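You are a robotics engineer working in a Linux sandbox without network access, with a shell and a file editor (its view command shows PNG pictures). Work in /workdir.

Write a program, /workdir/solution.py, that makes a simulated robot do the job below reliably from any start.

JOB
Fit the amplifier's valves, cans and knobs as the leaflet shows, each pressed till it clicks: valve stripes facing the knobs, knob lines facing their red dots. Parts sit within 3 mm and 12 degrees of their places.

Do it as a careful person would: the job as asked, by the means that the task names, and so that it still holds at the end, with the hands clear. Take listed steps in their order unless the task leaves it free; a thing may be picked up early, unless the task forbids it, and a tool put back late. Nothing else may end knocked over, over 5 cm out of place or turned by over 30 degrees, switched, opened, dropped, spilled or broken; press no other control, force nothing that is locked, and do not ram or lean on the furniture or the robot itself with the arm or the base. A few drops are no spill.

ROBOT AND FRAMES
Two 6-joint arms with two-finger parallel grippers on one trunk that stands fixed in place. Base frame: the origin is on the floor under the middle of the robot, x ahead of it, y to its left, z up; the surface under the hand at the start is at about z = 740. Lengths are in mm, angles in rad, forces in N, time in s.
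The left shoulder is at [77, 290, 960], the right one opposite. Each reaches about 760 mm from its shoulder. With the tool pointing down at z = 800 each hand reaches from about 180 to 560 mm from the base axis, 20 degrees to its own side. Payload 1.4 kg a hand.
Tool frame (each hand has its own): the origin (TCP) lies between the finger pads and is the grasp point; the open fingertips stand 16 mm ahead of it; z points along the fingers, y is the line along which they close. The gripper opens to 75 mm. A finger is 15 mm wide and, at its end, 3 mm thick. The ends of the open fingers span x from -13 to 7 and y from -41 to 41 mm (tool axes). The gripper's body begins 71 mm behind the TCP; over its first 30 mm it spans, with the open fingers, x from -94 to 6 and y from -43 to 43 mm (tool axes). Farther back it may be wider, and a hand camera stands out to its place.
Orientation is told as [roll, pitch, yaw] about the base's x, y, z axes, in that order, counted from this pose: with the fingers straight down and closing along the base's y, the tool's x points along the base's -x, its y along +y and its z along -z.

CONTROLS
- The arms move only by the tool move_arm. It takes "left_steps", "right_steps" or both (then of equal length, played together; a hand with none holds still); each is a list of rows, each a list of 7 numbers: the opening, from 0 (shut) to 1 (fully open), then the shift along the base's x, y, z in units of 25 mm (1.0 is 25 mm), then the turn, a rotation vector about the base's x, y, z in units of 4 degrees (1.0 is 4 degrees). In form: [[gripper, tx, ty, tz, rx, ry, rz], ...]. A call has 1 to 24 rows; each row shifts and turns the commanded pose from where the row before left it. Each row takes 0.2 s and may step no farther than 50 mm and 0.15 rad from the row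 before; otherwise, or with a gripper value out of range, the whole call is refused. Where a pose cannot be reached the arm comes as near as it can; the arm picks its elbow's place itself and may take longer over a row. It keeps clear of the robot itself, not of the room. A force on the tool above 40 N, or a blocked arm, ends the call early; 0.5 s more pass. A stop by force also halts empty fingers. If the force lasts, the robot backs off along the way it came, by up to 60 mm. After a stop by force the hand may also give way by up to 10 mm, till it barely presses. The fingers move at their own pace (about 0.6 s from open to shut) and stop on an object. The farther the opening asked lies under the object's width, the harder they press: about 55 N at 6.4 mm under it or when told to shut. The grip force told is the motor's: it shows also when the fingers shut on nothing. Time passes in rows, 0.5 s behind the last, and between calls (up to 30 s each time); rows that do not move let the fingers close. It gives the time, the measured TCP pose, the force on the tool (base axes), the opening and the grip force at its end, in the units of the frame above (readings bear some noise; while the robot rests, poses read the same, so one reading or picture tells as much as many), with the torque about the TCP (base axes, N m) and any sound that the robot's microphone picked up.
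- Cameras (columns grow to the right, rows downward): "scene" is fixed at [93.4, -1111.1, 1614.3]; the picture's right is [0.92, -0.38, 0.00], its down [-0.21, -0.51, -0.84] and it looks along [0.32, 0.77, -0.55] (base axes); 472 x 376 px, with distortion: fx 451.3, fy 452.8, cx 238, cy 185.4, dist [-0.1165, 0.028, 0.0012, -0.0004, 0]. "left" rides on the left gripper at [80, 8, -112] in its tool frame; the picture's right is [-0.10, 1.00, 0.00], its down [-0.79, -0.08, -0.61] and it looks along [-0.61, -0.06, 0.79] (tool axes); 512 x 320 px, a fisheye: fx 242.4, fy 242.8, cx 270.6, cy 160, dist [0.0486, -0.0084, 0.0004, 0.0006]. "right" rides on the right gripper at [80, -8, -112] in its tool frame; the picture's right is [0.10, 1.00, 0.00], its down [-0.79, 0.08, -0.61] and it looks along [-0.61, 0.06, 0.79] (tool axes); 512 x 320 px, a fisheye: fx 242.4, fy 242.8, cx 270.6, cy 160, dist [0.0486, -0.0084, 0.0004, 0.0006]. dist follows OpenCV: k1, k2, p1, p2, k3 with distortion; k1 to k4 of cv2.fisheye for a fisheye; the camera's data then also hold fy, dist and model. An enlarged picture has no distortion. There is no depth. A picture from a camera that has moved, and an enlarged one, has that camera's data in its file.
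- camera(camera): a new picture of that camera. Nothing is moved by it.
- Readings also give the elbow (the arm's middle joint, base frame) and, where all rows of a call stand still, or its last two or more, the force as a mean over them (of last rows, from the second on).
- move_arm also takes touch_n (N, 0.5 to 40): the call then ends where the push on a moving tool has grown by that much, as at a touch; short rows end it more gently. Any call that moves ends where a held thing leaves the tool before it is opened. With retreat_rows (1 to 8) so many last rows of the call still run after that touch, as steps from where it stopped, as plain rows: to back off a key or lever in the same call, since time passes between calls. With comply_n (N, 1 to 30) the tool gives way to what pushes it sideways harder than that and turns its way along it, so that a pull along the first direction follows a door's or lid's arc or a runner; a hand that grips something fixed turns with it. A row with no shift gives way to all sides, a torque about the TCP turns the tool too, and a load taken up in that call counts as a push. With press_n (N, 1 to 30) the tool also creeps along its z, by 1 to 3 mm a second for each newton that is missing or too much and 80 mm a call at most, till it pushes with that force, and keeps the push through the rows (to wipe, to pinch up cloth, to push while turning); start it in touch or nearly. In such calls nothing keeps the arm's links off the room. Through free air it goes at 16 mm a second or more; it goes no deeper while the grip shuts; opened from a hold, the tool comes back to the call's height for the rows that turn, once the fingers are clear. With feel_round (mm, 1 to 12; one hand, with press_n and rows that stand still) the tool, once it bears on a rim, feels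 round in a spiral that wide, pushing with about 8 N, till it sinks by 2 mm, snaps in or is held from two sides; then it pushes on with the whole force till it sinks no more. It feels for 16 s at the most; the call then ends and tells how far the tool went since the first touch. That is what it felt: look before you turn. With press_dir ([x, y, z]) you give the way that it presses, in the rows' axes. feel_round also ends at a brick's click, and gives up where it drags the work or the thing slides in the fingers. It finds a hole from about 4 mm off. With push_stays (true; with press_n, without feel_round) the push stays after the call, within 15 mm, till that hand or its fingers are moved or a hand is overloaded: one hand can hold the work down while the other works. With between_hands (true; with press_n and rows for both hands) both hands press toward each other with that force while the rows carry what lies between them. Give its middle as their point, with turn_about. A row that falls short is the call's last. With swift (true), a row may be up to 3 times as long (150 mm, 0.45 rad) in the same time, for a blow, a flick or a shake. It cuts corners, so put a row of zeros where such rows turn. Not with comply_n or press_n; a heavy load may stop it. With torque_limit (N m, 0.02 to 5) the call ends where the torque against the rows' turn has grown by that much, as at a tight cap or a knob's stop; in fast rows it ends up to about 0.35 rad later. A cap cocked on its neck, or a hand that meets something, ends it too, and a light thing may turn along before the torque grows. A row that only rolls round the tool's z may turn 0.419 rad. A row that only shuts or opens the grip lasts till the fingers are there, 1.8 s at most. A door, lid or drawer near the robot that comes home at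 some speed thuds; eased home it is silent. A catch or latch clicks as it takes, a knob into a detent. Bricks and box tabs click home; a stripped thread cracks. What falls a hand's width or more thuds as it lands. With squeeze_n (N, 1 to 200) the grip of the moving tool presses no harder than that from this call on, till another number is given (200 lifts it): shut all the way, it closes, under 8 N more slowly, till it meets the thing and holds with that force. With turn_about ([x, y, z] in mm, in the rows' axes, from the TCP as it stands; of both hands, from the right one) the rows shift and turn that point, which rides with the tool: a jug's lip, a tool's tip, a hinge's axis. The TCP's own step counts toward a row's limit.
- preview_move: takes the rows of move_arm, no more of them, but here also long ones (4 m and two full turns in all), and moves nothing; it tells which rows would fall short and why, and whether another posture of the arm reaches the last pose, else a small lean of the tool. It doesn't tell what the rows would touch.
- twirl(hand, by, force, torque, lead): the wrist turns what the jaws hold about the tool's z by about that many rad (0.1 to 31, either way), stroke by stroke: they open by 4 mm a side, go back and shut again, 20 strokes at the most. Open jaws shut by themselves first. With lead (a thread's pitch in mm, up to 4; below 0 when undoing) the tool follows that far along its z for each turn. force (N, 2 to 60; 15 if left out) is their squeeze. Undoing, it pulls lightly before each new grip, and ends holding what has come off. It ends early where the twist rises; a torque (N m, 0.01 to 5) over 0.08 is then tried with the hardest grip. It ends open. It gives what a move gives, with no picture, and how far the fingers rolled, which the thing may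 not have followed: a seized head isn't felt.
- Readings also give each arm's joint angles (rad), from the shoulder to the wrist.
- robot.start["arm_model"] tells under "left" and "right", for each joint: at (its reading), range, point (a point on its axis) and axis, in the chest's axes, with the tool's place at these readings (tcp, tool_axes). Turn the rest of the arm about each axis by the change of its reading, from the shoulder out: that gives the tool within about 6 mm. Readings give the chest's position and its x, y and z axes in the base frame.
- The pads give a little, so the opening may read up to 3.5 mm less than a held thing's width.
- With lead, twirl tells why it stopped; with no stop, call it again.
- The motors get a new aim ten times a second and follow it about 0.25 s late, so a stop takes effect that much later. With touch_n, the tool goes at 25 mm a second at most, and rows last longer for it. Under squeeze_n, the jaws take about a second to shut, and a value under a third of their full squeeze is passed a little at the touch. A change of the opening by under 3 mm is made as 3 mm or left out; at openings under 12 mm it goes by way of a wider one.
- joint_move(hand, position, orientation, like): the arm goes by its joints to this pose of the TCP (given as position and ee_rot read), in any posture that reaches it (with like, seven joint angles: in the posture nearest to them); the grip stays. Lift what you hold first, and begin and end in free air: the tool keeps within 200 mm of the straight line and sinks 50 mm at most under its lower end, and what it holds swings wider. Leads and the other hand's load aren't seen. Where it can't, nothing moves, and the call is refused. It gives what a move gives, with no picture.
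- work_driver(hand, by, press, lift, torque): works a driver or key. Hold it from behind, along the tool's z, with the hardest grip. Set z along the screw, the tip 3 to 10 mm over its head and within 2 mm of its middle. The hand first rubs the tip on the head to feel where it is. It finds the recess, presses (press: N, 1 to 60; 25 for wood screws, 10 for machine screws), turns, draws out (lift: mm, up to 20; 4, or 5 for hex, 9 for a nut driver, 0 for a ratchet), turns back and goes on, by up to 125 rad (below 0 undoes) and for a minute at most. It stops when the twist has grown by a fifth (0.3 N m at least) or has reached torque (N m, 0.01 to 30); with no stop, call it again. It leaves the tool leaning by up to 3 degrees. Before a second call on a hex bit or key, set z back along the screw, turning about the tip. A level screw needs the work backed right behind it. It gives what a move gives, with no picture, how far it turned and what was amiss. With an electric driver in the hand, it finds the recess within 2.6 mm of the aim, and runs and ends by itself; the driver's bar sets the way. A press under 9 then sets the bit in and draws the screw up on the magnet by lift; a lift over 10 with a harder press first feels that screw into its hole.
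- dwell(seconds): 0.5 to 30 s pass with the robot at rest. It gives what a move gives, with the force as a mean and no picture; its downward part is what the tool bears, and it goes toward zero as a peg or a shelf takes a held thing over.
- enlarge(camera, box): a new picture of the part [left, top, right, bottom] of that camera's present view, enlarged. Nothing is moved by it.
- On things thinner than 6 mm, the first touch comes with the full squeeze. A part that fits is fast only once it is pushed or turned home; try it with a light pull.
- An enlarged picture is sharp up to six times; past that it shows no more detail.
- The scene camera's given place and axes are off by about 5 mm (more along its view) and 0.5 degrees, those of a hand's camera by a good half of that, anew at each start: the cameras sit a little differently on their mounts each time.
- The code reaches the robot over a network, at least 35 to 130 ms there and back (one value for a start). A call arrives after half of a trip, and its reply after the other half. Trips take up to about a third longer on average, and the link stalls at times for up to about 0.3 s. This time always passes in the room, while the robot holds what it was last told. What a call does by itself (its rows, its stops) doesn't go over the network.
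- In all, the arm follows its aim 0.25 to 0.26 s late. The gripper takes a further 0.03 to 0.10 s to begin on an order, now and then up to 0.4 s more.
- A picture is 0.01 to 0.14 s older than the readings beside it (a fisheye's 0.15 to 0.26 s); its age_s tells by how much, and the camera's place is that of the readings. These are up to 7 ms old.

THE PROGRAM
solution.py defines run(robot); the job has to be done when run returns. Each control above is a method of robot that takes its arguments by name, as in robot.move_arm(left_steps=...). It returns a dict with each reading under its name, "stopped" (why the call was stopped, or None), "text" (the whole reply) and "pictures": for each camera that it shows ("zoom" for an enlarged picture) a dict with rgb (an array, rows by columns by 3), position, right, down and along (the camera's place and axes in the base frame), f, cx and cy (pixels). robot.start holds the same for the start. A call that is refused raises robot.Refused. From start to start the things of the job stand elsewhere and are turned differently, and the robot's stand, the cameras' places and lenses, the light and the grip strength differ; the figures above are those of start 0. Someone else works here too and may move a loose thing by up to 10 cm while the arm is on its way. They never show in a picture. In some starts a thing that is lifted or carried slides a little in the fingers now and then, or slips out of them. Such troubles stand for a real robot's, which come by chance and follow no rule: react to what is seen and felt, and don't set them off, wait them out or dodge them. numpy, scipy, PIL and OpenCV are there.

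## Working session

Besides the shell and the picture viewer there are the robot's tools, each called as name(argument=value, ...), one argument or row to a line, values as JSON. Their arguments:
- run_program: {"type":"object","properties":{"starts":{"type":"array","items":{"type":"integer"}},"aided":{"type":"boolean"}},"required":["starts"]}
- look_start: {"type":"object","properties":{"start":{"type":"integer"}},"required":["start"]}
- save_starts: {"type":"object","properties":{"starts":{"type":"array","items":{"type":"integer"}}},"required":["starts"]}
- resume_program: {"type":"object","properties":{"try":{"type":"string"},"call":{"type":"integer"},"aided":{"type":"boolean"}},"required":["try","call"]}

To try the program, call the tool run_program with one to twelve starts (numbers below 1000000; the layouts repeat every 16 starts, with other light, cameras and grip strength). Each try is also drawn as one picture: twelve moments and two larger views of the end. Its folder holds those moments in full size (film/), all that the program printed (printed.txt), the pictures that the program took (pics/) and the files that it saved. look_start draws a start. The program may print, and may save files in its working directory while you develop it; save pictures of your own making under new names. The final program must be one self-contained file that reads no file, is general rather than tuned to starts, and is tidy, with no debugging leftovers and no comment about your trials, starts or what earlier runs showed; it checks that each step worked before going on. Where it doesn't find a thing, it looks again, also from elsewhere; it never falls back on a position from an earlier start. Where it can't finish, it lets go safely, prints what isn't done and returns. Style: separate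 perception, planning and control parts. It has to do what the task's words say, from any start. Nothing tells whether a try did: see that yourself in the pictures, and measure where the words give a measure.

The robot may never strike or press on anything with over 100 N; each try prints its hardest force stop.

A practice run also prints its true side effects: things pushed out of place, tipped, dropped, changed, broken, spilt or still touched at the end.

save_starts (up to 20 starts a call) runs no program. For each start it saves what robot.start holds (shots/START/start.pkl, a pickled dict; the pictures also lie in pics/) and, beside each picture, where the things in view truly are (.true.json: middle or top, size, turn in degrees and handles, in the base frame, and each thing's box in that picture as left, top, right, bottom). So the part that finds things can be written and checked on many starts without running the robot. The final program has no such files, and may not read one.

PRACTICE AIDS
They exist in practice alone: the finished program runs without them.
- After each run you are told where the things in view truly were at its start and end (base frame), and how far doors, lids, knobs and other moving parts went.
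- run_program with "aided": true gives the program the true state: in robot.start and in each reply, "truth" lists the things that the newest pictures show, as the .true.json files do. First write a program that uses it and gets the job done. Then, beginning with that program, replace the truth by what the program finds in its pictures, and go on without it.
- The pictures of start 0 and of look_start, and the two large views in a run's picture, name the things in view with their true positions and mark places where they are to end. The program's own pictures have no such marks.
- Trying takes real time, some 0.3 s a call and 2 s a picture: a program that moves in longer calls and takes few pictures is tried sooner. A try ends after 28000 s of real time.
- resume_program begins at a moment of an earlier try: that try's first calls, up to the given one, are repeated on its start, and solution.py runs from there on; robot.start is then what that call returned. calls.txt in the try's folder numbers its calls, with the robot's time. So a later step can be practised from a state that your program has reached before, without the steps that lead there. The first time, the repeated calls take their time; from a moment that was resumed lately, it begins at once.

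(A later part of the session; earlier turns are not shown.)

```bash
cd /workdir && cat src/c_amplifier.py src/d_scene.py
```

```text
# ======================================================================================
# Perception: pictures, the amplifier's plate, and calibration of the arms on it
# ======================================================================================

class View:
    """A pinhole picture and the camera's pose."""

    def __init__(self, picture, camera):
        self.rgb = picture["rgb"]
        self.f = picture["f"]
        self.centre = np.array([picture["cx"], picture["cy"]], float)
        self.camera = camera
        self.size = np.array(self.rgb.shape[1::-1])
        self.slack = 0.8    # how far (mm) things may show from where this pose puts them
        self.balls = None   # centres and radii of balls that cover the robot
        self.on_plate = False  # whether the plate's dots have placed it
        self.labels = None  # the segmenter's chances, one plane for each label

    def move_to(self, camera):
        """Takes a better pose for the camera; the robot stays where it shows."""
        self.balls = apply(camera @ inverse(self.camera), self.balls[0]), self.balls[1]
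        self.camera = camera

    def chance(self, label, pixels):
        """The segmenter's chance of a label at each pixel."""
        plane = self.labels[label]
        return sample(plane, (pixels + 0.5) * np.array(plane.shape[::-1]) / self.size - 0.5) / np.float32(255)

    def scale(self, points):
        """Pixels to the millimetre at points."""
        return self.f / np.maximum((points - self.camera[:3, 3]) @ self.camera[:3, 2], 20)

    def project(self, points, camera=None):
        camera = self.camera if camera is None else camera
        v = (np.asarray(points, float) - camera[:3, 3]) @ camera[:3, :3]
        return v[..., :2] / np.maximum(v[..., 2:], 1e-3) * self.f + self.centre

    def inside(self, pixels, border=1):
        return np.all((pixels >= border) & (pixels <= self.size - 1 - border), -1)

    def rays(self, pixels):
        v = (np.asarray(pixels, float) - self.centre) / self.f
        return unit(np.concatenate([v, np.ones_like(v[..., :1])], -1) @ self.camera[:3, :3].T)

    def at_height(self, pixels, z):
        rays = self.rays(pixels)
        return self.camera[:3, 3] + rays * (z - self.camera[2, 3]) / rays[..., 2:]


def sample(image, pixels, mode=cv2.INTER_LINEAR):
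    """The image's values at an array of pixel positions."""
    flat = np.clip(pixels, -1e4, 1e4).reshape(-1, 2).astype(np.float32)
    spare = 256 - len(flat) % 256
    grid = np.pad(flat, ((0, spare), (0, 0))).reshape(-1, 256, 2)
    values = cv2.remap(image, grid, None, mode, borderMode=cv2.BORDER_REPLICATE)
    return values.reshape((-1,) + image.shape[2:])[:len(flat)].reshape(pixels.shape[:-1] + image.shape[2:])


def plane_grid(xs, ys, z=0.0):
    x, y = np.meshgrid(xs, ys)
    return np.stack([x, y, np.full(x.shape, float(z))], -1)


def parabola_peak(before, at, after):
    return (before - after) / np.minimum(2 * (before - 2 * at + after), -1e-9)


def plate_dots():
    """Centres and radii of the sockets' pin holes and the dials' dots, in the amplifier's frame."""
    dots = [(x + 8.78 * np.cos(a), y + 8.78 * np.sin(a), 0, 1.4)
            for x, y in SOCKETS for a in np.radians(np.arange(22.5, 360, 45))]
    dots += [(x - r * np.sin(k * 30 * DEG), y + r * np.cos(k * 30 * DEG), 0, 0.7 if k else 1.7)
             for x, y, r in DIALS for k in range(-4, 5)]
    return np.array(dots)[:, :3], np.array(dots)[:, 3]


DOTS, DOT_RADII = plate_dots()
DOT_STEP = 0.2      # mm between the samples that a dot is matched on
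PIXEL_BLUR = 1.0
FAINTEST = 0.15     # the least that a dot darkens the plate, as a logarithm


def dot_scores(view, camera, index, window):
    """How well a dot shows at each shift on the plate up to `window` mm; None if that leaves the picture."""
    dot, radius = DOTS[index], DOT_RADII[index]
    stretch = view.project(dot + np.eye(3)[:2], camera) - view.project(dot, camera)
    blur = PIXEL_BLUR**2 * np.linalg.inv(stretch @ stretch.T + 0.05 * np.eye(2)) + 0.02 * np.eye(2)
    half = int((radius + np.clip(2 * np.sqrt(np.trace(blur)), 1.3, 1.3 if radius == 1.4 else 2.2)) / DOT_STEP)
    edge = half + int(window / DOT_STEP)
    offsets = plane_grid(*[np.arange(-edge, edge + 1) * DOT_STEP] * 2)
    pixels = view.project(dot + offsets, camera)
    core = np.s_[edge - half:edge + half + 1, edge - half:edge + half + 1]
    if not view.inside(pixels[core][::2 * half, ::2 * half]).all():
        return None
    near = offsets[core][..., :2]
    kernel = np.exp(-0.5 * np.sum(near @ np.linalg.inv(blur) * near, -1))
    template = cv2.filter2D(np.float32(np.linalg.norm(near, axis=-1) > radius), -1, kernel)
    patch = np.log(sample(np.float32(view.rgb[..., 1]), pixels, cv2.INTER_CUBIC).clip(0) + 8)
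    depth = cv2.matchTemplate(patch, template - template.mean(), cv2.TM_CCORR) / template.var() / template.size * kernel.sum()
    return cv2.matchTemplate(np.exp(patch), template, cv2.TM_CCOEFF_NORMED) * (depth > FAINTEST)


def match_dots(view, camera, indices, window):
    """Indices and pixels of the dots seen within `window` mm of where the camera expects them."""
    found, pixels = [], []
    for index in indices:
        score = dot_scores(view, camera, index, window)
        if score is None:
            continue
        _, best, _, (u, v) = cv2.minMaxLoc(score)
        if best > 0.75 and min(u, v) > 0 and max(u, v) < len(score) - 1:
            peak = np.array([u + parabola_peak(*score[v, u - 1:u + 2]), v + parabola_peak(*score[v - 1:v + 2, u])])
            found.append(index)
            pixels.append(view.project(DOTS[index] + np.append(peak - len(score) // 2, 0) * DOT_STEP, camera))
    return np.array(found, int), np.array(pixels).reshape(-1, 2)


def common_shift(view, camera, indices, window=4.6):
    """The shift on the plate at which most of the dots show."""
    scores = [score for score in (dot_scores(view, camera, index, window) for index in indices) if score is not None]
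    shifts = plane_grid(*[np.arange(-int(window / DOT_STEP), int(window / DOT_STEP) + 1) * DOT_STEP] * 2)
    total = sum(ndimage.maximum_filter(np.maximum(score - 0.5, 0), 3) for score in scores) - 0.03 * np.sum(shifts**2, -1)
    return shifts.reshape(-1, 3)[np.argmax(total)]


def fit_camera(view, points, pixels, start, prior, spread, noise):
    """The camera pose that puts the points on the pixels, its information matrix and the misses."""
    def misses(x):
        return (view.project(points, nudged(start, x)) - pixels) / noise

    x, steps = np.zeros(6), np.repeat([1e-3, 1e-5], 3)
    for softness in (20, 10, 5, 3, 2, 2, 2):
        e = misses(x)
        J = np.stack([(misses(x + d) - e).ravel() / d.sum() for d in np.diag(steps)], 1)
        w = np.repeat(1 / (1 + np.sum(e**2, 1) / softness**2), 2)
        information = J.T @ (J * w[:, None])
        pull = difference(prior, nudged(start, x)) / spread**2
        x -= np.linalg.solve(information + np.diag(spread**-2), J.T @ (w * e.ravel()) + pull)
    return nudged(start, x), information, np.linalg.norm(misses(x), axis=1) * noise


@dataclass
class PlateFix:
    """Where a camera is in the amplifier's frame, by the dots that it sees."""
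    camera: np.ndarray
    information: np.ndarray
    dots: np.ndarray


def track_plate(view, guess, spread, indices=range(len(DOTS))):
    """Refines a camera pose (amplifier's frame) that is within about 4 mm on the plate."""
    camera = shifted(guess, -common_shift(view, guess, indices))
    for window in (2.2, 1.4, 1.0):
        found, pixels = match_dots(view, camera, indices, window)
        if len(found) < 4:
            return None
        camera, information, miss = fit_camera(view, DOTS[found], pixels, camera, guess, spread, 0.15)
    good = found[miss < 0.5]
    return PlateFix(camera, information, good) if len(good) >= max(4, 0.6 * len(found)) else None


def plate_anchors(view):
    """Places at the plate's height that look like empty sockets (kind 0) or red dots (kind 1)."""
    grid = plane_grid(np.arange(180, 800, 0.8), np.arange(-400, 400, 0.8), PLATE_Z)
    pixels = view.project(grid)
    flat = np.log(sample(view.rgb, pixels).astype(np.float32) + 8)
    seen = view.inside(pixels, 4)
    radius = np.hypot(*np.mgrid[-21:22, -21:22]) * 0.8
    socket = np.select([radius < 4.3, radius < 7.4, radius < 10.2, radius < 13.6, radius < 16],
                       [0.0, 1.0, 0.65, 1.0, 0.4], 0.8).astype(np.float32)
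    like_socket = cv2.matchTemplate(np.pad(np.exp(flat[..., 1]), 21, "edge"),
                                    cv2.GaussianBlur(socket, (0, 0), 1), cv2.TM_CCOEFF_NORMED)
    red = flat[..., 0] - flat[..., 1]
    like_dot = cv2.GaussianBlur(red, (0, 0), 1) - ndimage.grey_opening(cv2.GaussianBlur(red, (0, 0), 1), 9)
    like_dot *= cv2.GaussianBlur(flat[..., 1], (0, 0), 5) > np.percentile(flat[..., 1][seen], 50)
    anchors = []
    for kind, (score, least) in enumerate(((like_socket, 0.45), (like_dot, 0.15))):
        peaks = seen & (score > least) & (score == ndimage.maximum_filter(score, 15))
        order = np.argsort(-score[peaks])[:12]
        anchors += [(kind, complex(x, y)) for x, y, _ in grid[peaks][order]]
    return anchors


def search_plate(view, spread):
    """Finds the plate anywhere in a view whose pose is only roughly known."""
    model = [(0, complex(x, y)) for x, y in SOCKETS] + [(1, complex(x, y + r)) for x, y, r in DIALS]
    anchors = plate_anchors(view)
    guesses = {}
    for (ka, a), (kb, b) in itertools.combinations(anchors, 2):
        for (km, m), (kn, n) in itertools.permutations(model, 2):
            factor = (b - a) / (n - m)
            if (ka, kb) != (km, kn) or not 0.82 < abs(factor) < 1.2:
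                continue
            pairs = [(p, c) for kp, p in model for kc, c in anchors
                     if kp == kc and abs(a + (p - m) * factor - c) < 3 + 0.07 * min(abs(p - m), abs(p - n))]
            guesses[frozenset(pairs)] = (len(pairs) - 3 * abs(np.log(abs(factor))), pairs, a - m * factor, factor)
    for _, pairs, origin, factor in sorted(guesses.values(), key=lambda g: -g[0])[:6]:
        prior = inverse(pose(turn(2, np.angle(factor)), (origin.real, origin.imag, PLATE_Z))) @ view.camera
        points = np.array([(p.real, p.imag, 0) for p, _ in pairs])
        pixels = view.project([(c.real, c.imag, PLATE_Z) for _, c in pairs])
        camera = fit_camera(view, points, pixels, prior, prior, spread, 1.0)[0]
        fix = track_plate(view, camera, spread)
        if fix and len(fix.dots) >= 12:
            return fix
    return None


class Calibration:
    """How each arm and camera differs from its readings, learnt from views of the plate.

    An arm's terms: joint offsets, base shift and turn, camera shift and turn, and the play of its first joint.
    """
    EXPECTED = np.concatenate([np.array([0, 0.2, 0, 0, 0, 0]) * DEG, [0, 0, -1.7], np.array([0, -0.97, 0]) * DEG,
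                               [0, 0, 1.2], np.array([0, 0, 0, -0.12]) * DEG])
    SPREAD = np.concatenate([np.array([0.5, 0.3, 0.35, 2.6, 2.0, 2.6]) * DEG, [7, 4, 2], np.array([0.15, 0.35, 0.3]) * DEG,
                             [2, 2.3, 3.2], np.array([0.22, 0.22, 0.22, 0.04]) * DEG])
    SCATTER = np.array([0.35, 0.35, 0.3, 0.07 * DEG, 0.07 * DEG, 0.07 * DEG])

    def __init__(self):
        self.terms = {hand: self.EXPECTED.copy() for hand in HANDS}
        self.sightings = {hand: [] for hand in HANDS}
        self.places = []

    @property
    def amplifier(self):
        return self.amplifier_pose(self.places[-1])

    @staticmethod
    def amplifier_pose(place):
        return pose(turn(2, place[..., 2]), place * [1, 1, 0] + PLATE_Z * UP)

    def base(self, hand, terms):
        R = rotation(terms[9:12])
        return pose(R, SHOULDERS[hand] - R @ SHOULDERS[hand] + terms[6:9])

    def joint_error(self, hand, q, lag=0.0, terms=None):
        terms = self.terms[hand] if terms is None else terms
        return terms[:6] + sag(hand, q) + terms[18] * np.tanh(lag / (0.12 * DEG)) * np.eye(6)[0]

    def tool(self, hand, q, lag=0.0, terms=None):
        """The tool's true pose at the joint readings q."""
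        terms = self.terms[hand] if terms is None else terms
        return self.base(hand, terms) @ forward(hand, q + self.joint_error(hand, q, lag, terms))

    def mount(self, hand, terms=None):
        return nudged(camera_mount(hand), (self.terms[hand] if terms is None else terms)[12:18])

    def camera(self, view):
        """A view's camera pose by the readings that came with it."""
        return self.tool(view.hand, view.q, view.lag) @ self.mount(view.hand)

    def joints(self, hand, T):
        """The joint readings that put the tool truly at T, and their margin to the limits."""
        true, margin = backward(hand, inverse(self.base(hand, self.terms[hand])) @ T)
        q = true - self.joint_error(hand, true)
        return q, np.minimum(np.minimum(q - JOINT_LOW, JOINT_HIGH - q).min(-1), margin + 0.02)

    def spread(self, hand):
        """How far a camera may be from where this calibration expects it."""
        if len(self.sightings[hand]) < 3:
            return np.array([15, 15, 15, 4 * DEG, 4 * DEG, 4 * DEG])
        return self.SCATTER * (6 if len(self.sightings[hand]) < 6 else 2)

    def new_place(self, T):
        self.places.append(np.array([T[0, 3], T[1, 3], np.arctan2(T[1, 0], T[0, 0])]))

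    def add(self, hand, q, lag, fix):
        covariance = np.linalg.inv(fix.information + 1e-6 * np.eye(6)) + np.diag(self.SCATTER**2)
        weight = np.linalg.cholesky(np.linalg.inv(covariance)).T
        self.sightings[hand].append((q, lag, fix.camera, weight, len(self.places) - 1))

    def solve(self):
        data = {hand: [np.array(column) for column in zip(*self.sightings[hand][:8] + self.sightings[hand][8:][-50:])]
                for hand in HANDS}
        count = len(self.EXPECTED)

        def unpack(x):
            terms = self.EXPECTED + x[:2 * count].reshape(2, count) * self.SPREAD
            return dict(zip(HANDS, terms)), x[2 * count:].reshape(-1, 3) * [1, 1, 0.01]

        def misses(x):
            terms, places = unpack(x)
            out = [x[:2 * count]]
            for hand in HANDS:
                if data[hand]:
                    q, lag, seen, weight, place = data[hand]
                    expected = self.tool(hand, q, lag, terms[hand]) @ self.mount(hand, terms[hand])
                    e = (weight @ difference(self.amplifier_pose(places[place]) @ seen, expected)[..., None])[..., 0]
                    out.append((e / (1 + np.sum(e**2, 1, keepdims=True) / 30) ** 0.25).ravel())
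            return np.concatenate(out)

        start = np.concatenate([(self.terms[hand] - self.EXPECTED) / self.SPREAD for hand in HANDS]
                               + [place / [1, 1, 0.01] for place in self.places])
        self.terms, places = unpack(least_squares(misses, start, max_nfev=12, ftol=1e-4).x)
        self.places = list(places)


class Scene:
    """What is known of the things on the table, kept up to date from views."""
    TABLE = ((250, -620), (860, 620))
    ANY_LEAFLET = box(np.eye(4), (650, -450, 700), (950, 450, 1010))

    def __init__(self):
        self.calibration, self.segmenter = Calibration(), Segmenter()
        self.boards, self.leaflet = [], None
        self.loose = []
        self.fitted = []    # kind and place of each part that is home
        self.explored = False

    def home(self, kind, place):
        return seat(kind, place, self.calibration.amplifier)

    def open_places(self, kind):
        return [place for place in kind.places if (kind, place) not in self.fitted]

    def loose_parts(self, kind):
        return [part for part in self.loose if part.kind is kind]

    def fixtures(self):
        """The solids of all that is known and is no loose part."""
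        solids = [board_solid(T) for T in self.boards]
        solids += [leaflet_solid(self.leaflet)] if self.leaflet is not None else []
        solids += amplifier_solids(self.calibration.amplifier) if self.calibration.places else []
        return solids + [solid for kind, place in self.fitted for solid in part_solids(kind, self.home(kind, place))]

    def solids(self, without=None):
        return self.fixtures() + [solid for part in self.loose if part is not without
                                  for solid in part_solids(part.kind, part.pose)]

    def obstacles(self, without=None):
        """The known solids, and wherever the leaflet may stand until it is found."""
        return self.solids(without) + [self.ANY_LEAFLET] * (self.leaflet is None)

    def fix_on_plate(self, view, search=False):
        """Places a view by the plate's dots and learns from it; tells whether it shows them."""
        calibration, fix = self.calibration, None
        spread, trusted = calibration.spread(view.hand), len(calibration.sightings[view.hand]) >= 3
        if trusted:
            fix = track_plate(view, inverse(calibration.amplifier) @ view.camera, spread)
        if fix is None and search:
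            fix = search_plate(view, spread)
            found = None if fix is None else view.camera @ inverse(fix.camera)
            if fix and (not calibration.places or trusted and np.any(distance(found, calibration.amplifier) > np.array([8, 0.04]))):
                calibration.new_place(found)
        if fix is None:
            return False
        if len(fix.dots) >= 12:
            calibration.add(view.hand, view.q, view.lag, fix)
            calibration.solve()
        view.move_to(calibration.amplifier @ fix.camera)
        view.slack = 0.2 if len(fix.dots) >= 12 else 0.4
        return True

    def map(self, views):
        """Finds the boards, the leaflet and the loose parts in views of the whole table."""
        amplifier = amplifier_solids(self.calibration.amplifier)
        if not self.explored:
            self.boards = detect_boards(views, amplifier)
        if self.leaflet is None:
            self.leaflet = detect_leaflet(views, amplifier)
        self.revise(views, *self.TABLE)
        self.explored = True

    def revise(self, views, low, high):
        """Brings the loose parts between two corners of the table up to date."""
        confirmed, unseen = [], []
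        for part in self.loose:
            solids = self.solids(part)
            if np.any(part.middle[:2] < low) or np.any(part.middle[:2] > high) \
                    or agreement(part.kind, part.pose[None], views, solids)[1] < 1.2:
                unseen.append(part)
                continue
            T = refit(part.kind, part.pose, views, solids)[0]
            if agreement(part.kind, T[None], views, solids)[0] > 0.55 and not any(overlap(Part(part.kind, T), other) for other in confirmed):
                if T[:3, 2] @ part.pose[:3, 2] < 0.9 or np.linalg.norm(apply(T, part.kind.middle) - part.middle) > 6:
                    part.may_have_rolled(180)
                part.pose = T
                confirmed.append(part)
        taken = confirmed + [Part(kind, self.home(kind, place)) for kind, place in self.fitted]
        wanted = [kind for kind in KINDS if sum(part.kind is kind for part in taken) < len(kind.places)]
        found = detect_parts(wanted, views, low, high, self.fixtures(), taken)
        unseen = [part for part in unseen if not any(overlap(part, other) for other in confirmed + found)]
        self.loose = confirmed + found + unseen
        for part in confirmed + found:
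            read_mark(part, views, self.solids(part))

    def revise_near(self, views, point, reach=110):
        for k, T in enumerate(self.boards):
            if board_solid(T).distance(point) < reach:
                others = [solid for solid in self.solids() if solid.round or solid.half[2] > 10]
                self.boards[k] = fit_board(T, views, others, 1.5)
        self.revise(views, point[:2] - reach, point[:2] + reach)

    def least_seen(self, views, side):
        """The place on one side of the table that most needs another view, and how well it is seen."""
        cells = plane_grid(np.arange(330, 790, 30.0), side * np.arange(0, 540, 30.0), 765)
        solids = self.fixtures()
        seen = sum((in_sight(view, cells, solids) * np.minimum(view.scale(cells), 1)**2 for view in views), 0 * cells[..., 0])
        covered = np.min([solid.distance(cells) for solid in solids if solid.half[2] > 20], 0) < 25
        need = ndimage.gaussian_filter(np.exp(-seen) * ~covered, 2)
        k = np.unravel_index(np.argmax(need), need.shape)
        return cells[k], -np.log(need[k] + 1e-9)
```

```bash
cd /workdir && cat src/d_parts.py
```

```text
# ======================================================================================
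# Perception: segmenting pictures, and finding the parts, boards and leaflet in them
# ======================================================================================

class Segmenter:
    """A small U-Net that labels each pixel; its weights are at the end of this file."""
    LAYERS = ((3, 12, 24), (3, 24, 24), (1, 96, 32), (3, 32, 32), (1, 128, 32), (3, 32, 32), (1, 128, 32),
              (3, 32, 32), (3, 32, 32), (3, 32, 32), (3, 32, 24), (3, 24, 24), (1, 24, 13))
    COLOURS = np.float32([[0.4, 3, 1.5], [0.4, -3, 1.5], [0.4, 0, -3]])
    BEST_SCALE = 2.2  # pixels to the millimetre

    def __init__(self):
        stream = io.BytesIO(lzma.decompress(base64.b85decode("".join(WEIGHTS.split()))))
        self.layers = []
        for size, inputs, outputs in self.LAYERS:
            step, bias = np.frombuffer(stream.read(4 * outputs), "<f2").astype(np.float32).reshape(2, -1)
            weights = np.frombuffer(stream.read(size * size * inputs * outputs), np.int8)
            self.layers.append((weights.reshape(size, size * inputs, outputs) * step, bias))

    def layer(self, index, x, floor=0.0):
        weights, out = self.layers[index]
        size, (rows, columns, _) = len(weights), x.shape
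        x = np.pad(x, ((size // 2,) * 2, (size // 2,) * 2, (0, 0)))
        x = np.concatenate([x[:, k:k + columns] for k in range(size)], -1)
        for k in range(size):
            out = out + x[k:k + rows] @ weights[k]
        return np.maximum(out, floor)

    def __call__(self, rgb, scale):
        def halved(x):
            return np.concatenate([x[i::2, j::2] for i in (0, 1) for j in (0, 1)], -1)

        def doubled(x):
            return cv2.resize(x, None, fx=2, fy=2, interpolation=cv2.INTER_LINEAR)

        size = [16 * max(4, round(n * min(1, self.BEST_SCALE / scale) / 16)) for n in rgb.shape[1::-1]]
        x = (np.log(cv2.resize(rgb, size, interpolation=cv2.INTER_AREA) + np.float32(12)) - 4.5) @ self.COLOURS
        levels = []
        for index in (0, 2, 4, 6):
            x = self.layer(index, halved(x))
            x = x + self.layer(index + 1, x)
            levels.append(x)
        x = levels[2] + doubled(x + self.layer(8, x))
        x = levels[1] + doubled(x + self.layer(9, x))
        x = levels[0] + doubled(self.layer(10, x))
        odds = np.exp(np.minimum(self.layer(12, x + self.layer(11, x), -60), 60))
        odds[..., :TOP] /= odds[..., :TOP].sum(-1, keepdims=True)
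        odds[..., TOP:] /= 1 + odds[..., TOP:]
        return np.ascontiguousarray(np.moveaxis(np.uint8(255 * odds + 0.5), -1, 0))


def hidden(eyes, points, solids, balls):
    """Whether the sight line from each eye to each point is cut by a solid or a ball."""
    eyes, points = np.broadcast_arrays(eyes, points)
    length = np.linalg.norm(eyes - points, axis=-1)
    back = (eyes - points) / length[..., None]

    def passes(centres, radii):
        ahead = back @ centres.T - np.sum(back * points, -1, keepdims=True)
        along = np.clip(ahead, 0, length[..., None])
        square = np.sum(points**2, -1, keepdims=True) + np.sum(centres**2, -1) - 2 * points @ centres.T
        return (square - 2 * along * ahead + along**2 < radii**2) & (along < length[..., None] - 45)

    cut = np.zeros(length.shape, bool) if balls is None else passes(balls[0], balls[1] + 1).any(-1)
    for solid in solids:
        near = passes(solid.pose[None, :3, 3], np.linalg.norm(solid.half))[..., 0] & ~cut
        if near.any():
            steps = np.minimum(np.arange(4, 240, 5), length[near, None])
            cut[near] = solid.distance(points[near, None] + back[near, None] * steps[..., None]).min(-1) < 0
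    return cut


def in_sight(view, points, solids):
    """Whether each point is in the picture with nothing known before it."""
    seen = view.inside(view.project(points), 3)
    seen[seen] = ~hidden(view.camera[:3, 3], points[seen], solids, view.balls)
    return seen


CIRCLE = turn(2, np.arange(360) * DEG)[:, :, 0]


def lathe(profile, step=5):
    profile = np.array(profile, float)
    return (profile[:, 0, None, None] * CIRCLE[::step] + profile[:, 1, None, None] * UP).reshape(-1, 3)


def outlines_of(kind):
    """The convex shapes that a part shows: points, label, and the side a flat one is seen from."""
    shapes = [(lathe(profile), label, 0) for profile, label in zip(kind.pieces, (kind.label, GLASS))]
    shapes.append((lathe(kind.pieces[0][:1]), BOTTOM, -1))
    return shapes if kind.is_valve else shapes + [(lathe(kind.pieces[0][-1:]), TOP, 1)]


BOARD_OUTLINE = [(np.vstack([10 * CIRCLE[::30] + (x, y, z) for x in (-55, 55) for y in (-90, 90) for z in (-18, 0)]), BOARD, 0)]
SHEET = apply(leaflet_sheet(np.eye(4)), plane_grid(np.linspace(-210, 210, 15), np.linspace(-148, 148, 11))[..., [0, 2, 1]]).reshape(-1, 3)


def hull_points(view, T, points, spacing):
    """Evenly spaced points on the outline of a convex body, and their outward normals in the picture."""
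    points = points[apply(inverse(view.camera) @ T, points)[:, 2] > 25]
    if len(points) < 12:
        return np.zeros((0, 3)), np.zeros((0, 2))
    pixels = view.project(apply(T, points))
    ring = cv2.convexHull(pixels.astype(np.float32), returnPoints=False)[:, 0]
    ring = np.append(ring, ring[0])
    along = np.concatenate([[0], np.cumsum(np.linalg.norm(np.diff(points[ring], axis=0), axis=1))])
    marks = np.arange(spacing / 2, along[-1], spacing)
    side = np.searchsorted(along, marks) - 1
    tangent = unit(pixels[ring[side + 1]] - pixels[ring[side]])
    return np.stack([np.interp(marks, along, column) for column in points[ring].T], 1), tangent[:, ::-1] * [1, -1]


def visible_outlines(outlines, T, views, solids, spacing=2.0):
    """For each outline in each view: the view's index, the label, and the points in sight with their normals."""
    lines = []
    for v, view in enumerate(views):
        eye = apply(inverse(T), view.camera[:3, 3])
        for cloud, label, side in outlines:
            if side == 0 or side * unit(eye - cloud.mean(0))[2] > 0.2:
                points, normals = hull_points(view, T, cloud, spacing)
                seen = in_sight(view, apply(T, points), solids)
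                lines += [(v, label, points[seen], normals[seen])] * bool(seen.any())
    return lines


def fit_outlines(outlines, T, views, solids, prior, reaches=(9, 6, 4, 3, 2, 2, 1.5, 1.5), spacing=2.0):
    """The pose near T at which a thing's outlines lie best on the edges of their labels, and the share that do.

    prior(T) gives weighted misses of what else is known about the pose. Each view may
    shift by about its own slack.
    """
    steps = np.array([1e-2] * 3 + [1e-4] * 3)
    shifts, across = np.zeros((len(views), 2)), np.linspace(-1, 1, 13)
    for stage, reach in enumerate(reaches):
        if stage % 2 == 0:
            lines = visible_outlines(outlines, T, views, solids, spacing)
        near = np.array([T] + [nudged(T, step) for step in np.diag(steps)])
        misses = np.array([prior(moved) for moved in near])
        J = (misses[1:] - misses[0]).T / steps
        slack = np.repeat([view.slack for view in views], 2) ** -2.0
        H = np.diag(np.concatenate([[1e-3] * 3 + [1] * 3, slack]))
        H[:6, :6] += J.T @ J
        b = np.concatenate([-J.T @ misses[0], -slack * shifts.ravel()])
        on_edge = [np.zeros(5)]
        for v, label, points, normals in lines:
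            view, world = views[v], apply(near, points)
            scale, pixels = view.scale(world[0]), view.project(world)
            out = normals * scale[:, None]
            chance = view.chance(label, (pixels[0] + shifts[v] * scale[:, None])[:, None] + out[:, None] * reach * across[:, None])
            offset = (chance[:, 1:] + chance[:, :-1]).mean(1) * reach - reach
            on_edge.append(chance[:, :2].mean(1) * (1 - chance[:, -2:].mean(1)))
            weight = on_edge[-1] / (1 + (2 * offset / reach)**2) / (reach**2 / 9 + (1.2 / scale)**2)
            weight /= 2 if label in (TOP, BOTTOM) else 1
            J = np.zeros((len(points), len(b)))
            J[:, :6] = np.sum((pixels[1:] - pixels[0]) * normals, -1).T / steps / scale[:, None]
            J[:, 6 + 2 * v:8 + 2 * v] = normals
            H, b = H + J.T @ (J * weight[:, None]), b + J.T @ (weight * offset)
        x = np.linalg.solve(H, b)
        T, shifts = nudged(T, x[:6]), shifts + x[6:].reshape(-1, 2)
    return T, np.concatenate(on_edge).mean()


def near_pose(kind, T, shift, tilt):
    """A prior that keeps a part near a pose, and keeps its roll."""
    about = pose(p=kind.middle)
    return lambda moved: difference(T @ about, moved @ about) / [shift, shift, shift, tilt, tilt, 1e-3]


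def level_at(z):
    """A prior that keeps a thing level at a height."""
    return lambda T: np.array([(T[2, 3] - z) / 0.3, T[2, 0] / 1e-3, T[2, 1] / 1e-3])


@functools.cache
def surface_of(kind):
    """Points on a part with their normals, and whether each is glass, top and bottom."""
    rows = []
    for piece, profile in enumerate(kind.pieces):
        heights = np.arange(profile[0, 1] + 2, profile[-1, 1] - 1, 4 if kind.top < 20 else 7)
        for radius, height in zip(np.interp(heights, profile[:, 1], profile[:, 0]), heights):
            rows += [(*(radius - 1) * out[:2], height, *out, piece, 0, 0) for out in CIRCLE[::30]]
    for (radius, height), side in ((kind.pieces[0][0], -1), (kind.pieces[-1][-1], 1)):
        shares = (0.85,) if kind.is_valve else (0.35, 0.6, 0.8)
        rows += [(*point, 0, 0, side, 0, side > 0, side < 0) for share in shares * bool(radius)
                 for point in lathe([(radius * share, height)], 40)]
    return np.array(rows, float)


def agreement(kind, poses, views, solids, roughly=False):
    """How well (0 to 1) the labels show a part at each pose, and how many views' worth of it was in sight."""
    surface = surface_of(kind)
    glass, top, bottom = surface[:, 6:].T
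    points = apply(poses, surface[:, :3])
    normals = surface[:, 3:6] @ np.swapaxes(poses[:, :3, :3], 1, 2)
    total, sight = np.zeros(len(poses)), np.zeros(len(poses))
    for view in views:
        pixels = view.project(points)
        weight = np.maximum(np.sum(unit(view.camera[:3, 3] - points) * normals, -1), 0)
        weight /= weight.sum(1, keepdims=True) + 1e-6
        if roughly:
            weight *= view.inside(pixels) * in_sight(view, points.mean((0, 1))[None], solids)
        else:
            weight *= in_sight(view, points, solids)
        if not weight.any():
            continue
        chance = view.chance(kind.label, pixels)
        if kind.is_valve:
            chance = chance * (1 - 0.8 * glass) + view.chance(GLASS, pixels) * (0.6 + 0.4 * glass)
        else:
            chance *= 1 - 0.4 * np.abs(view.chance(TOP, pixels) - top) - 0.4 * np.abs(view.chance(BOTTOM, pixels) - bottom)
        total, sight = total + np.sum(weight * chance, 1), sight + weight.sum(1)
    return total / (sight + 0.02), sight


def flipped(kind, T):
    return T @ pose(np.diag([1.0, -1, -1]), 2 * kind.middle)


def levelled(kind, T):
    """T made exactly upright or upside down if it is so within what a fit can tell."""
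    axis = T[:3, 2]
    if abs(axis[2]) < np.cos((15 if kind.top < 20 else 5) * DEG):
        return T
    middle = apply(T, kind.middle)
    return along_axis(np.sign(axis[2]) * UP, middle, T[:3, 0]) @ pose(p=-kind.middle)


def refit(kind, T, views, solids):
    """A loose part's pose fitted from near T, and the share of its outlines that lie on edges."""
    for _ in range(3):
        start = T
        T, share = fit_outlines(outlines_of(kind), T, views, solids, near_pose(kind, T, 30, 1))
        if share > 0.7 or np.all(distance(start, T) < np.array([2, 0.05])):
            break
    if not kind.is_valve and np.diff(agreement(kind, np.array([T, flipped(kind, T)]), views, solids)[0]) > 0.01:
        T, share = fit_outlines(outlines_of(kind), flipped(kind, T), views, solids, near_pose(kind, flipped(kind, T), 30, 1))
    return levelled(kind, T), share


def fit_held(kind, T, tool, views, solids, play):
    """The pose of a part between the pads of a tool, where it is expected within `play` mm of T
    unless it has slid; its agreement, and how much of it was in sight."""
    def fitted(start, play, reaches):
        near = near_pose(kind, start, play, 0.025 * play)

        def prior(moved):
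            part = inverse(tool) @ moved
            return np.concatenate([near(moved), [apply(part, kind.middle)[1] / 1.5, part[1, 2] / 0.04]])

        return fit_outlines(outlines_of(kind), start, views, solids, prior, reaches)

    best, share = fitted(T, play, (4, 3, 2, 1.5, 1.5, 1.5))
    if share < 0.6:
        grip = tool @ pose(p=PAD)
        pitch, x, z = (a.ravel() for a in np.meshgrid(*[np.arange(-3, 4)] * 3))
        guesses = grip @ pose(turn(1, pitch * 12 * DEG), np.stack([x, 0 * x, z], 1) * 5.0) @ inverse(grip) @ T
        scores = agreement(kind, guesses, views, solids)[0] - 0.004 * (pitch**2 + x**2 + z**2)
        slid, slid_share = fitted(guesses[np.argmax(scores)], 6, (6, 4, 3, 2, 2, 1.5, 1.5, 1.5))
        best = slid if slid_share > share + 0.1 else best
    score, sight = agreement(kind, best[None], views, solids)
    return best, score[0], sight[0]


def votes(views, labels, points):
    """For each label, the share of views that show it at each point; and how many views see each point."""
    total, count = np.zeros((len(labels),) + points.shape[:-1], np.float32), np.zeros(points.shape[:-1], np.float32)
    for view in views:
        blind = np.zeros(view.size[::-1], np.uint8)
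        centres, radii = view.balls
        for pixel, radius, depth in zip(view.project(centres), radii, apply(inverse(view.camera), centres)[:, 2]):
            if depth > radius + 8:
                cv2.circle(blind, [int(p) for p in pixel], int(1.1 * radius * view.f / depth), 1, -1)
        pixels = view.project(points)
        seen = view.inside(pixels) & (view.scale(points) > 0.55)
        seen[seen] = sample(blind, pixels[seen], cv2.INTER_NEAREST) == 0
        count += seen
        for row, label in zip(total, labels):
            row[seen] += view.chance(label, pixels[seen])
    return total / (count + 0.7), count


def all_axes(count=300):
    heights = np.linspace(-1, 1, count)
    return unit(CIRCLE[np.arange(count) * 137 % 360] * np.sqrt(1 - heights**2)[:, None] + heights[:, None] * UP)


def detect_parts(kinds, views, low, high, solids, taken):
    """Parts that the views show between two corners of the table besides those taken, the surest first."""
    cells = np.stack(np.meshgrid(*map(np.arange, (*low, 744), (*high, 870), (6.0,) * 3), indexing="ij"), -1)
    found = []
    for kind, share in zip(kinds, votes(views, [kind.label for kind in kinds], cells)[0]):
        share = ndimage.gaussian_filter(share**2, 2.0 if kind is CAN else 1.0)
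        peaks = (share > 0.04) & (share == ndimage.maximum_filter(share, 5))
        centres = cells[peaks][np.argsort(-share[peaks])]
        for solid in (solid for part in taken for solid in part_solids(part.kind, part.pose)):
            centres = centres[solid.distance(centres) > 3]
        for centre in centres[:len(kind.places) + 2]:
            guesses = along_axis(all_axes(), centre) @ pose(p=-kind.pieces[0][-1, 1] / 2 * UP)
            scores = agreement(kind, guesses, views, solids, roughly=True)[0]
            best = guesses[np.argmax(scores)]
            second = guesses[np.argmax(scores * (np.abs(guesses[:, :3, 2] @ best[:3, 2]) < 0.7))]
            T, share = max((refit(kind, T, views, solids) for T in (best, second)), key=lambda fit: fit[1])
            (score,), (sight,) = agreement(kind, T[None], views, solids)
            if score > 0.55 and sight > 1.3 and TABLE_Z + 3 < apply(T, kind.middle)[2] < 880:
                found.append((Part(kind, T), (score + share) * sight / (sight + 0.3)))
    parts = []
    for part, _ in sorted(found, key=lambda pair: -pair[1]):
        if not any(overlap(part, other) for other in taken + parts):
            parts.append(part)
    return parts


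def overlap(a, b):
    """Whether two parts would stand in the same place."""
    core = apply(a.pose, np.linspace(0.2, 0.8, 5)[:, None] * 2 * a.kind.middle)
    return min(solid.distance(core).min() for solid in part_solids(b.kind, b.pose)) < 4


def detect_boards(views, solids):
    cells = plane_grid(np.arange(200, 900, 6.0), np.arange(-650, 650, 6.0), BOARD_Z)
    share = votes(views, [BOARD], cells)[0][0]
    offsets = plane_grid(np.arange(-20, 21) * 6.0, np.arange(-20, 21) * 6.0)
    angles = np.arange(0, 180, 6) * DEG
    shapes = [np.all(np.abs(offsets @ turn(2, angle))[..., :2] < (65, 100), -1) for angle in angles]
    boards = []
    for _ in range(2):
        scores = np.array([cv2.filter2D(share, -1, np.float32(shape / shape.sum())) for shape in shapes])
        k, row, column = np.unravel_index(np.argmax(scores), scores.shape)
        if scores.max() > 0.3:
            boards.append(fit_board(pose(turn(2, angles[k]), cells[row, column]), views, solids))
            share[board_solid(boards[-1]).distance(cells) < 12] = 0
    return boards


def fit_board(T, views, solids, doubt=30.0):
    def prior(moved):
        return np.concatenate([level_at(BOARD_Z)(moved), difference(T, moved)[[0, 1, 5]] * [1, 1, 100] / doubt])

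    return fit_outlines(BOARD_OUTLINE, T, views, solids, prior, (12, 8, 6, 4, 3, 3), 8)[0]


def detect_leaflet(views, solids):
    cells = np.stack(np.meshgrid(np.arange(560, 1060, 10.0), np.arange(-600, 600, 10.0), np.arange(745, 1010, 10.0),
                                 indexing="ij"), -1)
    share, count = votes(views, [LEAFLET], cells)
    evidence = (share[0] - 0.35) * (count > 0)
    x, y, yaw = np.meshgrid(np.arange(690, 940, 10), np.arange(-380, 380, 20), np.arange(-120, -59, 5) * DEG)
    guesses = pose(turn(2, yaw.ravel()), np.stack([x.ravel(), y.ravel(), np.full(x.size, TABLE_Z)], 1))
    index = (apply(guesses, SHEET) - cells[0, 0, 0]) / 10
    scores = ndimage.map_coordinates(evidence, np.moveaxis(index, -1, 0), order=0).mean(1)
    if scores.max() < 0.1:
        return None
    return fit_outlines([(SHEET, LEAFLET, 0)], guesses[np.argmax(scores)], views, solids, level_at(TABLE_Z),
                        (30, 22, 16, 12, 10, 10), 12)[0]


def mark_patches(kind):
    """Rows of points round a part that its mark would cross, and their normals."""
    if kind.is_valve:
        heights = np.linspace(3, kind.pieces[0][-1, 1] - 2, 6)
        return 15.4 * CIRCLE + heights[:, None, None] * UP, CIRCLE
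    radii = np.linspace(0.5, 0.88, 6) * kind.width / 2
    return radii[:, None, None] * CIRCLE + kind.top * UP, np.tile(UP, (360, 1))


def read_mark(part, views, solids):
    """Updates the odds of where a part's mark is, and rolls its pose to the likeliest place."""
    if part.kind.facing is None:
        return
    points, normals = mark_patches(part.kind)
    points, normals = apply(part.pose, points), normals @ part.pose[:3, :3].T
    total, watched = np.zeros(360), np.zeros(360)
    for view in views:
        pixels = view.project(points)
        weight = face_on(view.camera[:3, 3], points, normals) * in_sight(view, points, solids)
        weight *= np.maximum(view.chance(part.kind.label, pixels), view.chance(MARK, pixels))
        weight *= min(view.scale(part.middle) / 1.6, 1)**2
        total, watched = total + np.mean(weight * view.chance(MARK, pixels), 0), watched + weight.mean(0)
    profile = total / (watched + 0.15)
    peak = np.argmax(ndimage.gaussian_filter1d(profile, 4, mode="wrap"))
    if profile[peak] > 0.4:
        around = peak + np.arange(-20, 21)
        angle = np.average(around, weights=profile[around % 360]**2)
        whole = watched[around[8:-8] % 360].min() > 0.12
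        odds = np.exp(-0.5 * (wrapped((np.arange(360) - angle) * DEG) / DEG / (2 if whole else 5.5))**2)
        odds *= 1 if whole else part.odds + 1e-4
    else:
        odds = (part.odds + 1e-5) * np.exp(-4 * ndimage.uniform_filter1d(np.minimum(watched - 4 * total, 1.5), 12, mode="wrap"))
    peak = np.argmax(ndimage.gaussian_filter1d(odds, 3, mode="wrap"))
    part.pose, part.odds = part.pose @ pose(turn(2, peak * DEG)), np.roll(odds / odds.sum(), -peak)


def face_on(eyes, points, normals):
    """How squarely (0 to 1) each eye sees each patch of a surface."""
    return np.clip(2.5 * np.sum(unit(eyes - points) * normals, -1) - 0.4, 0, 1)
```

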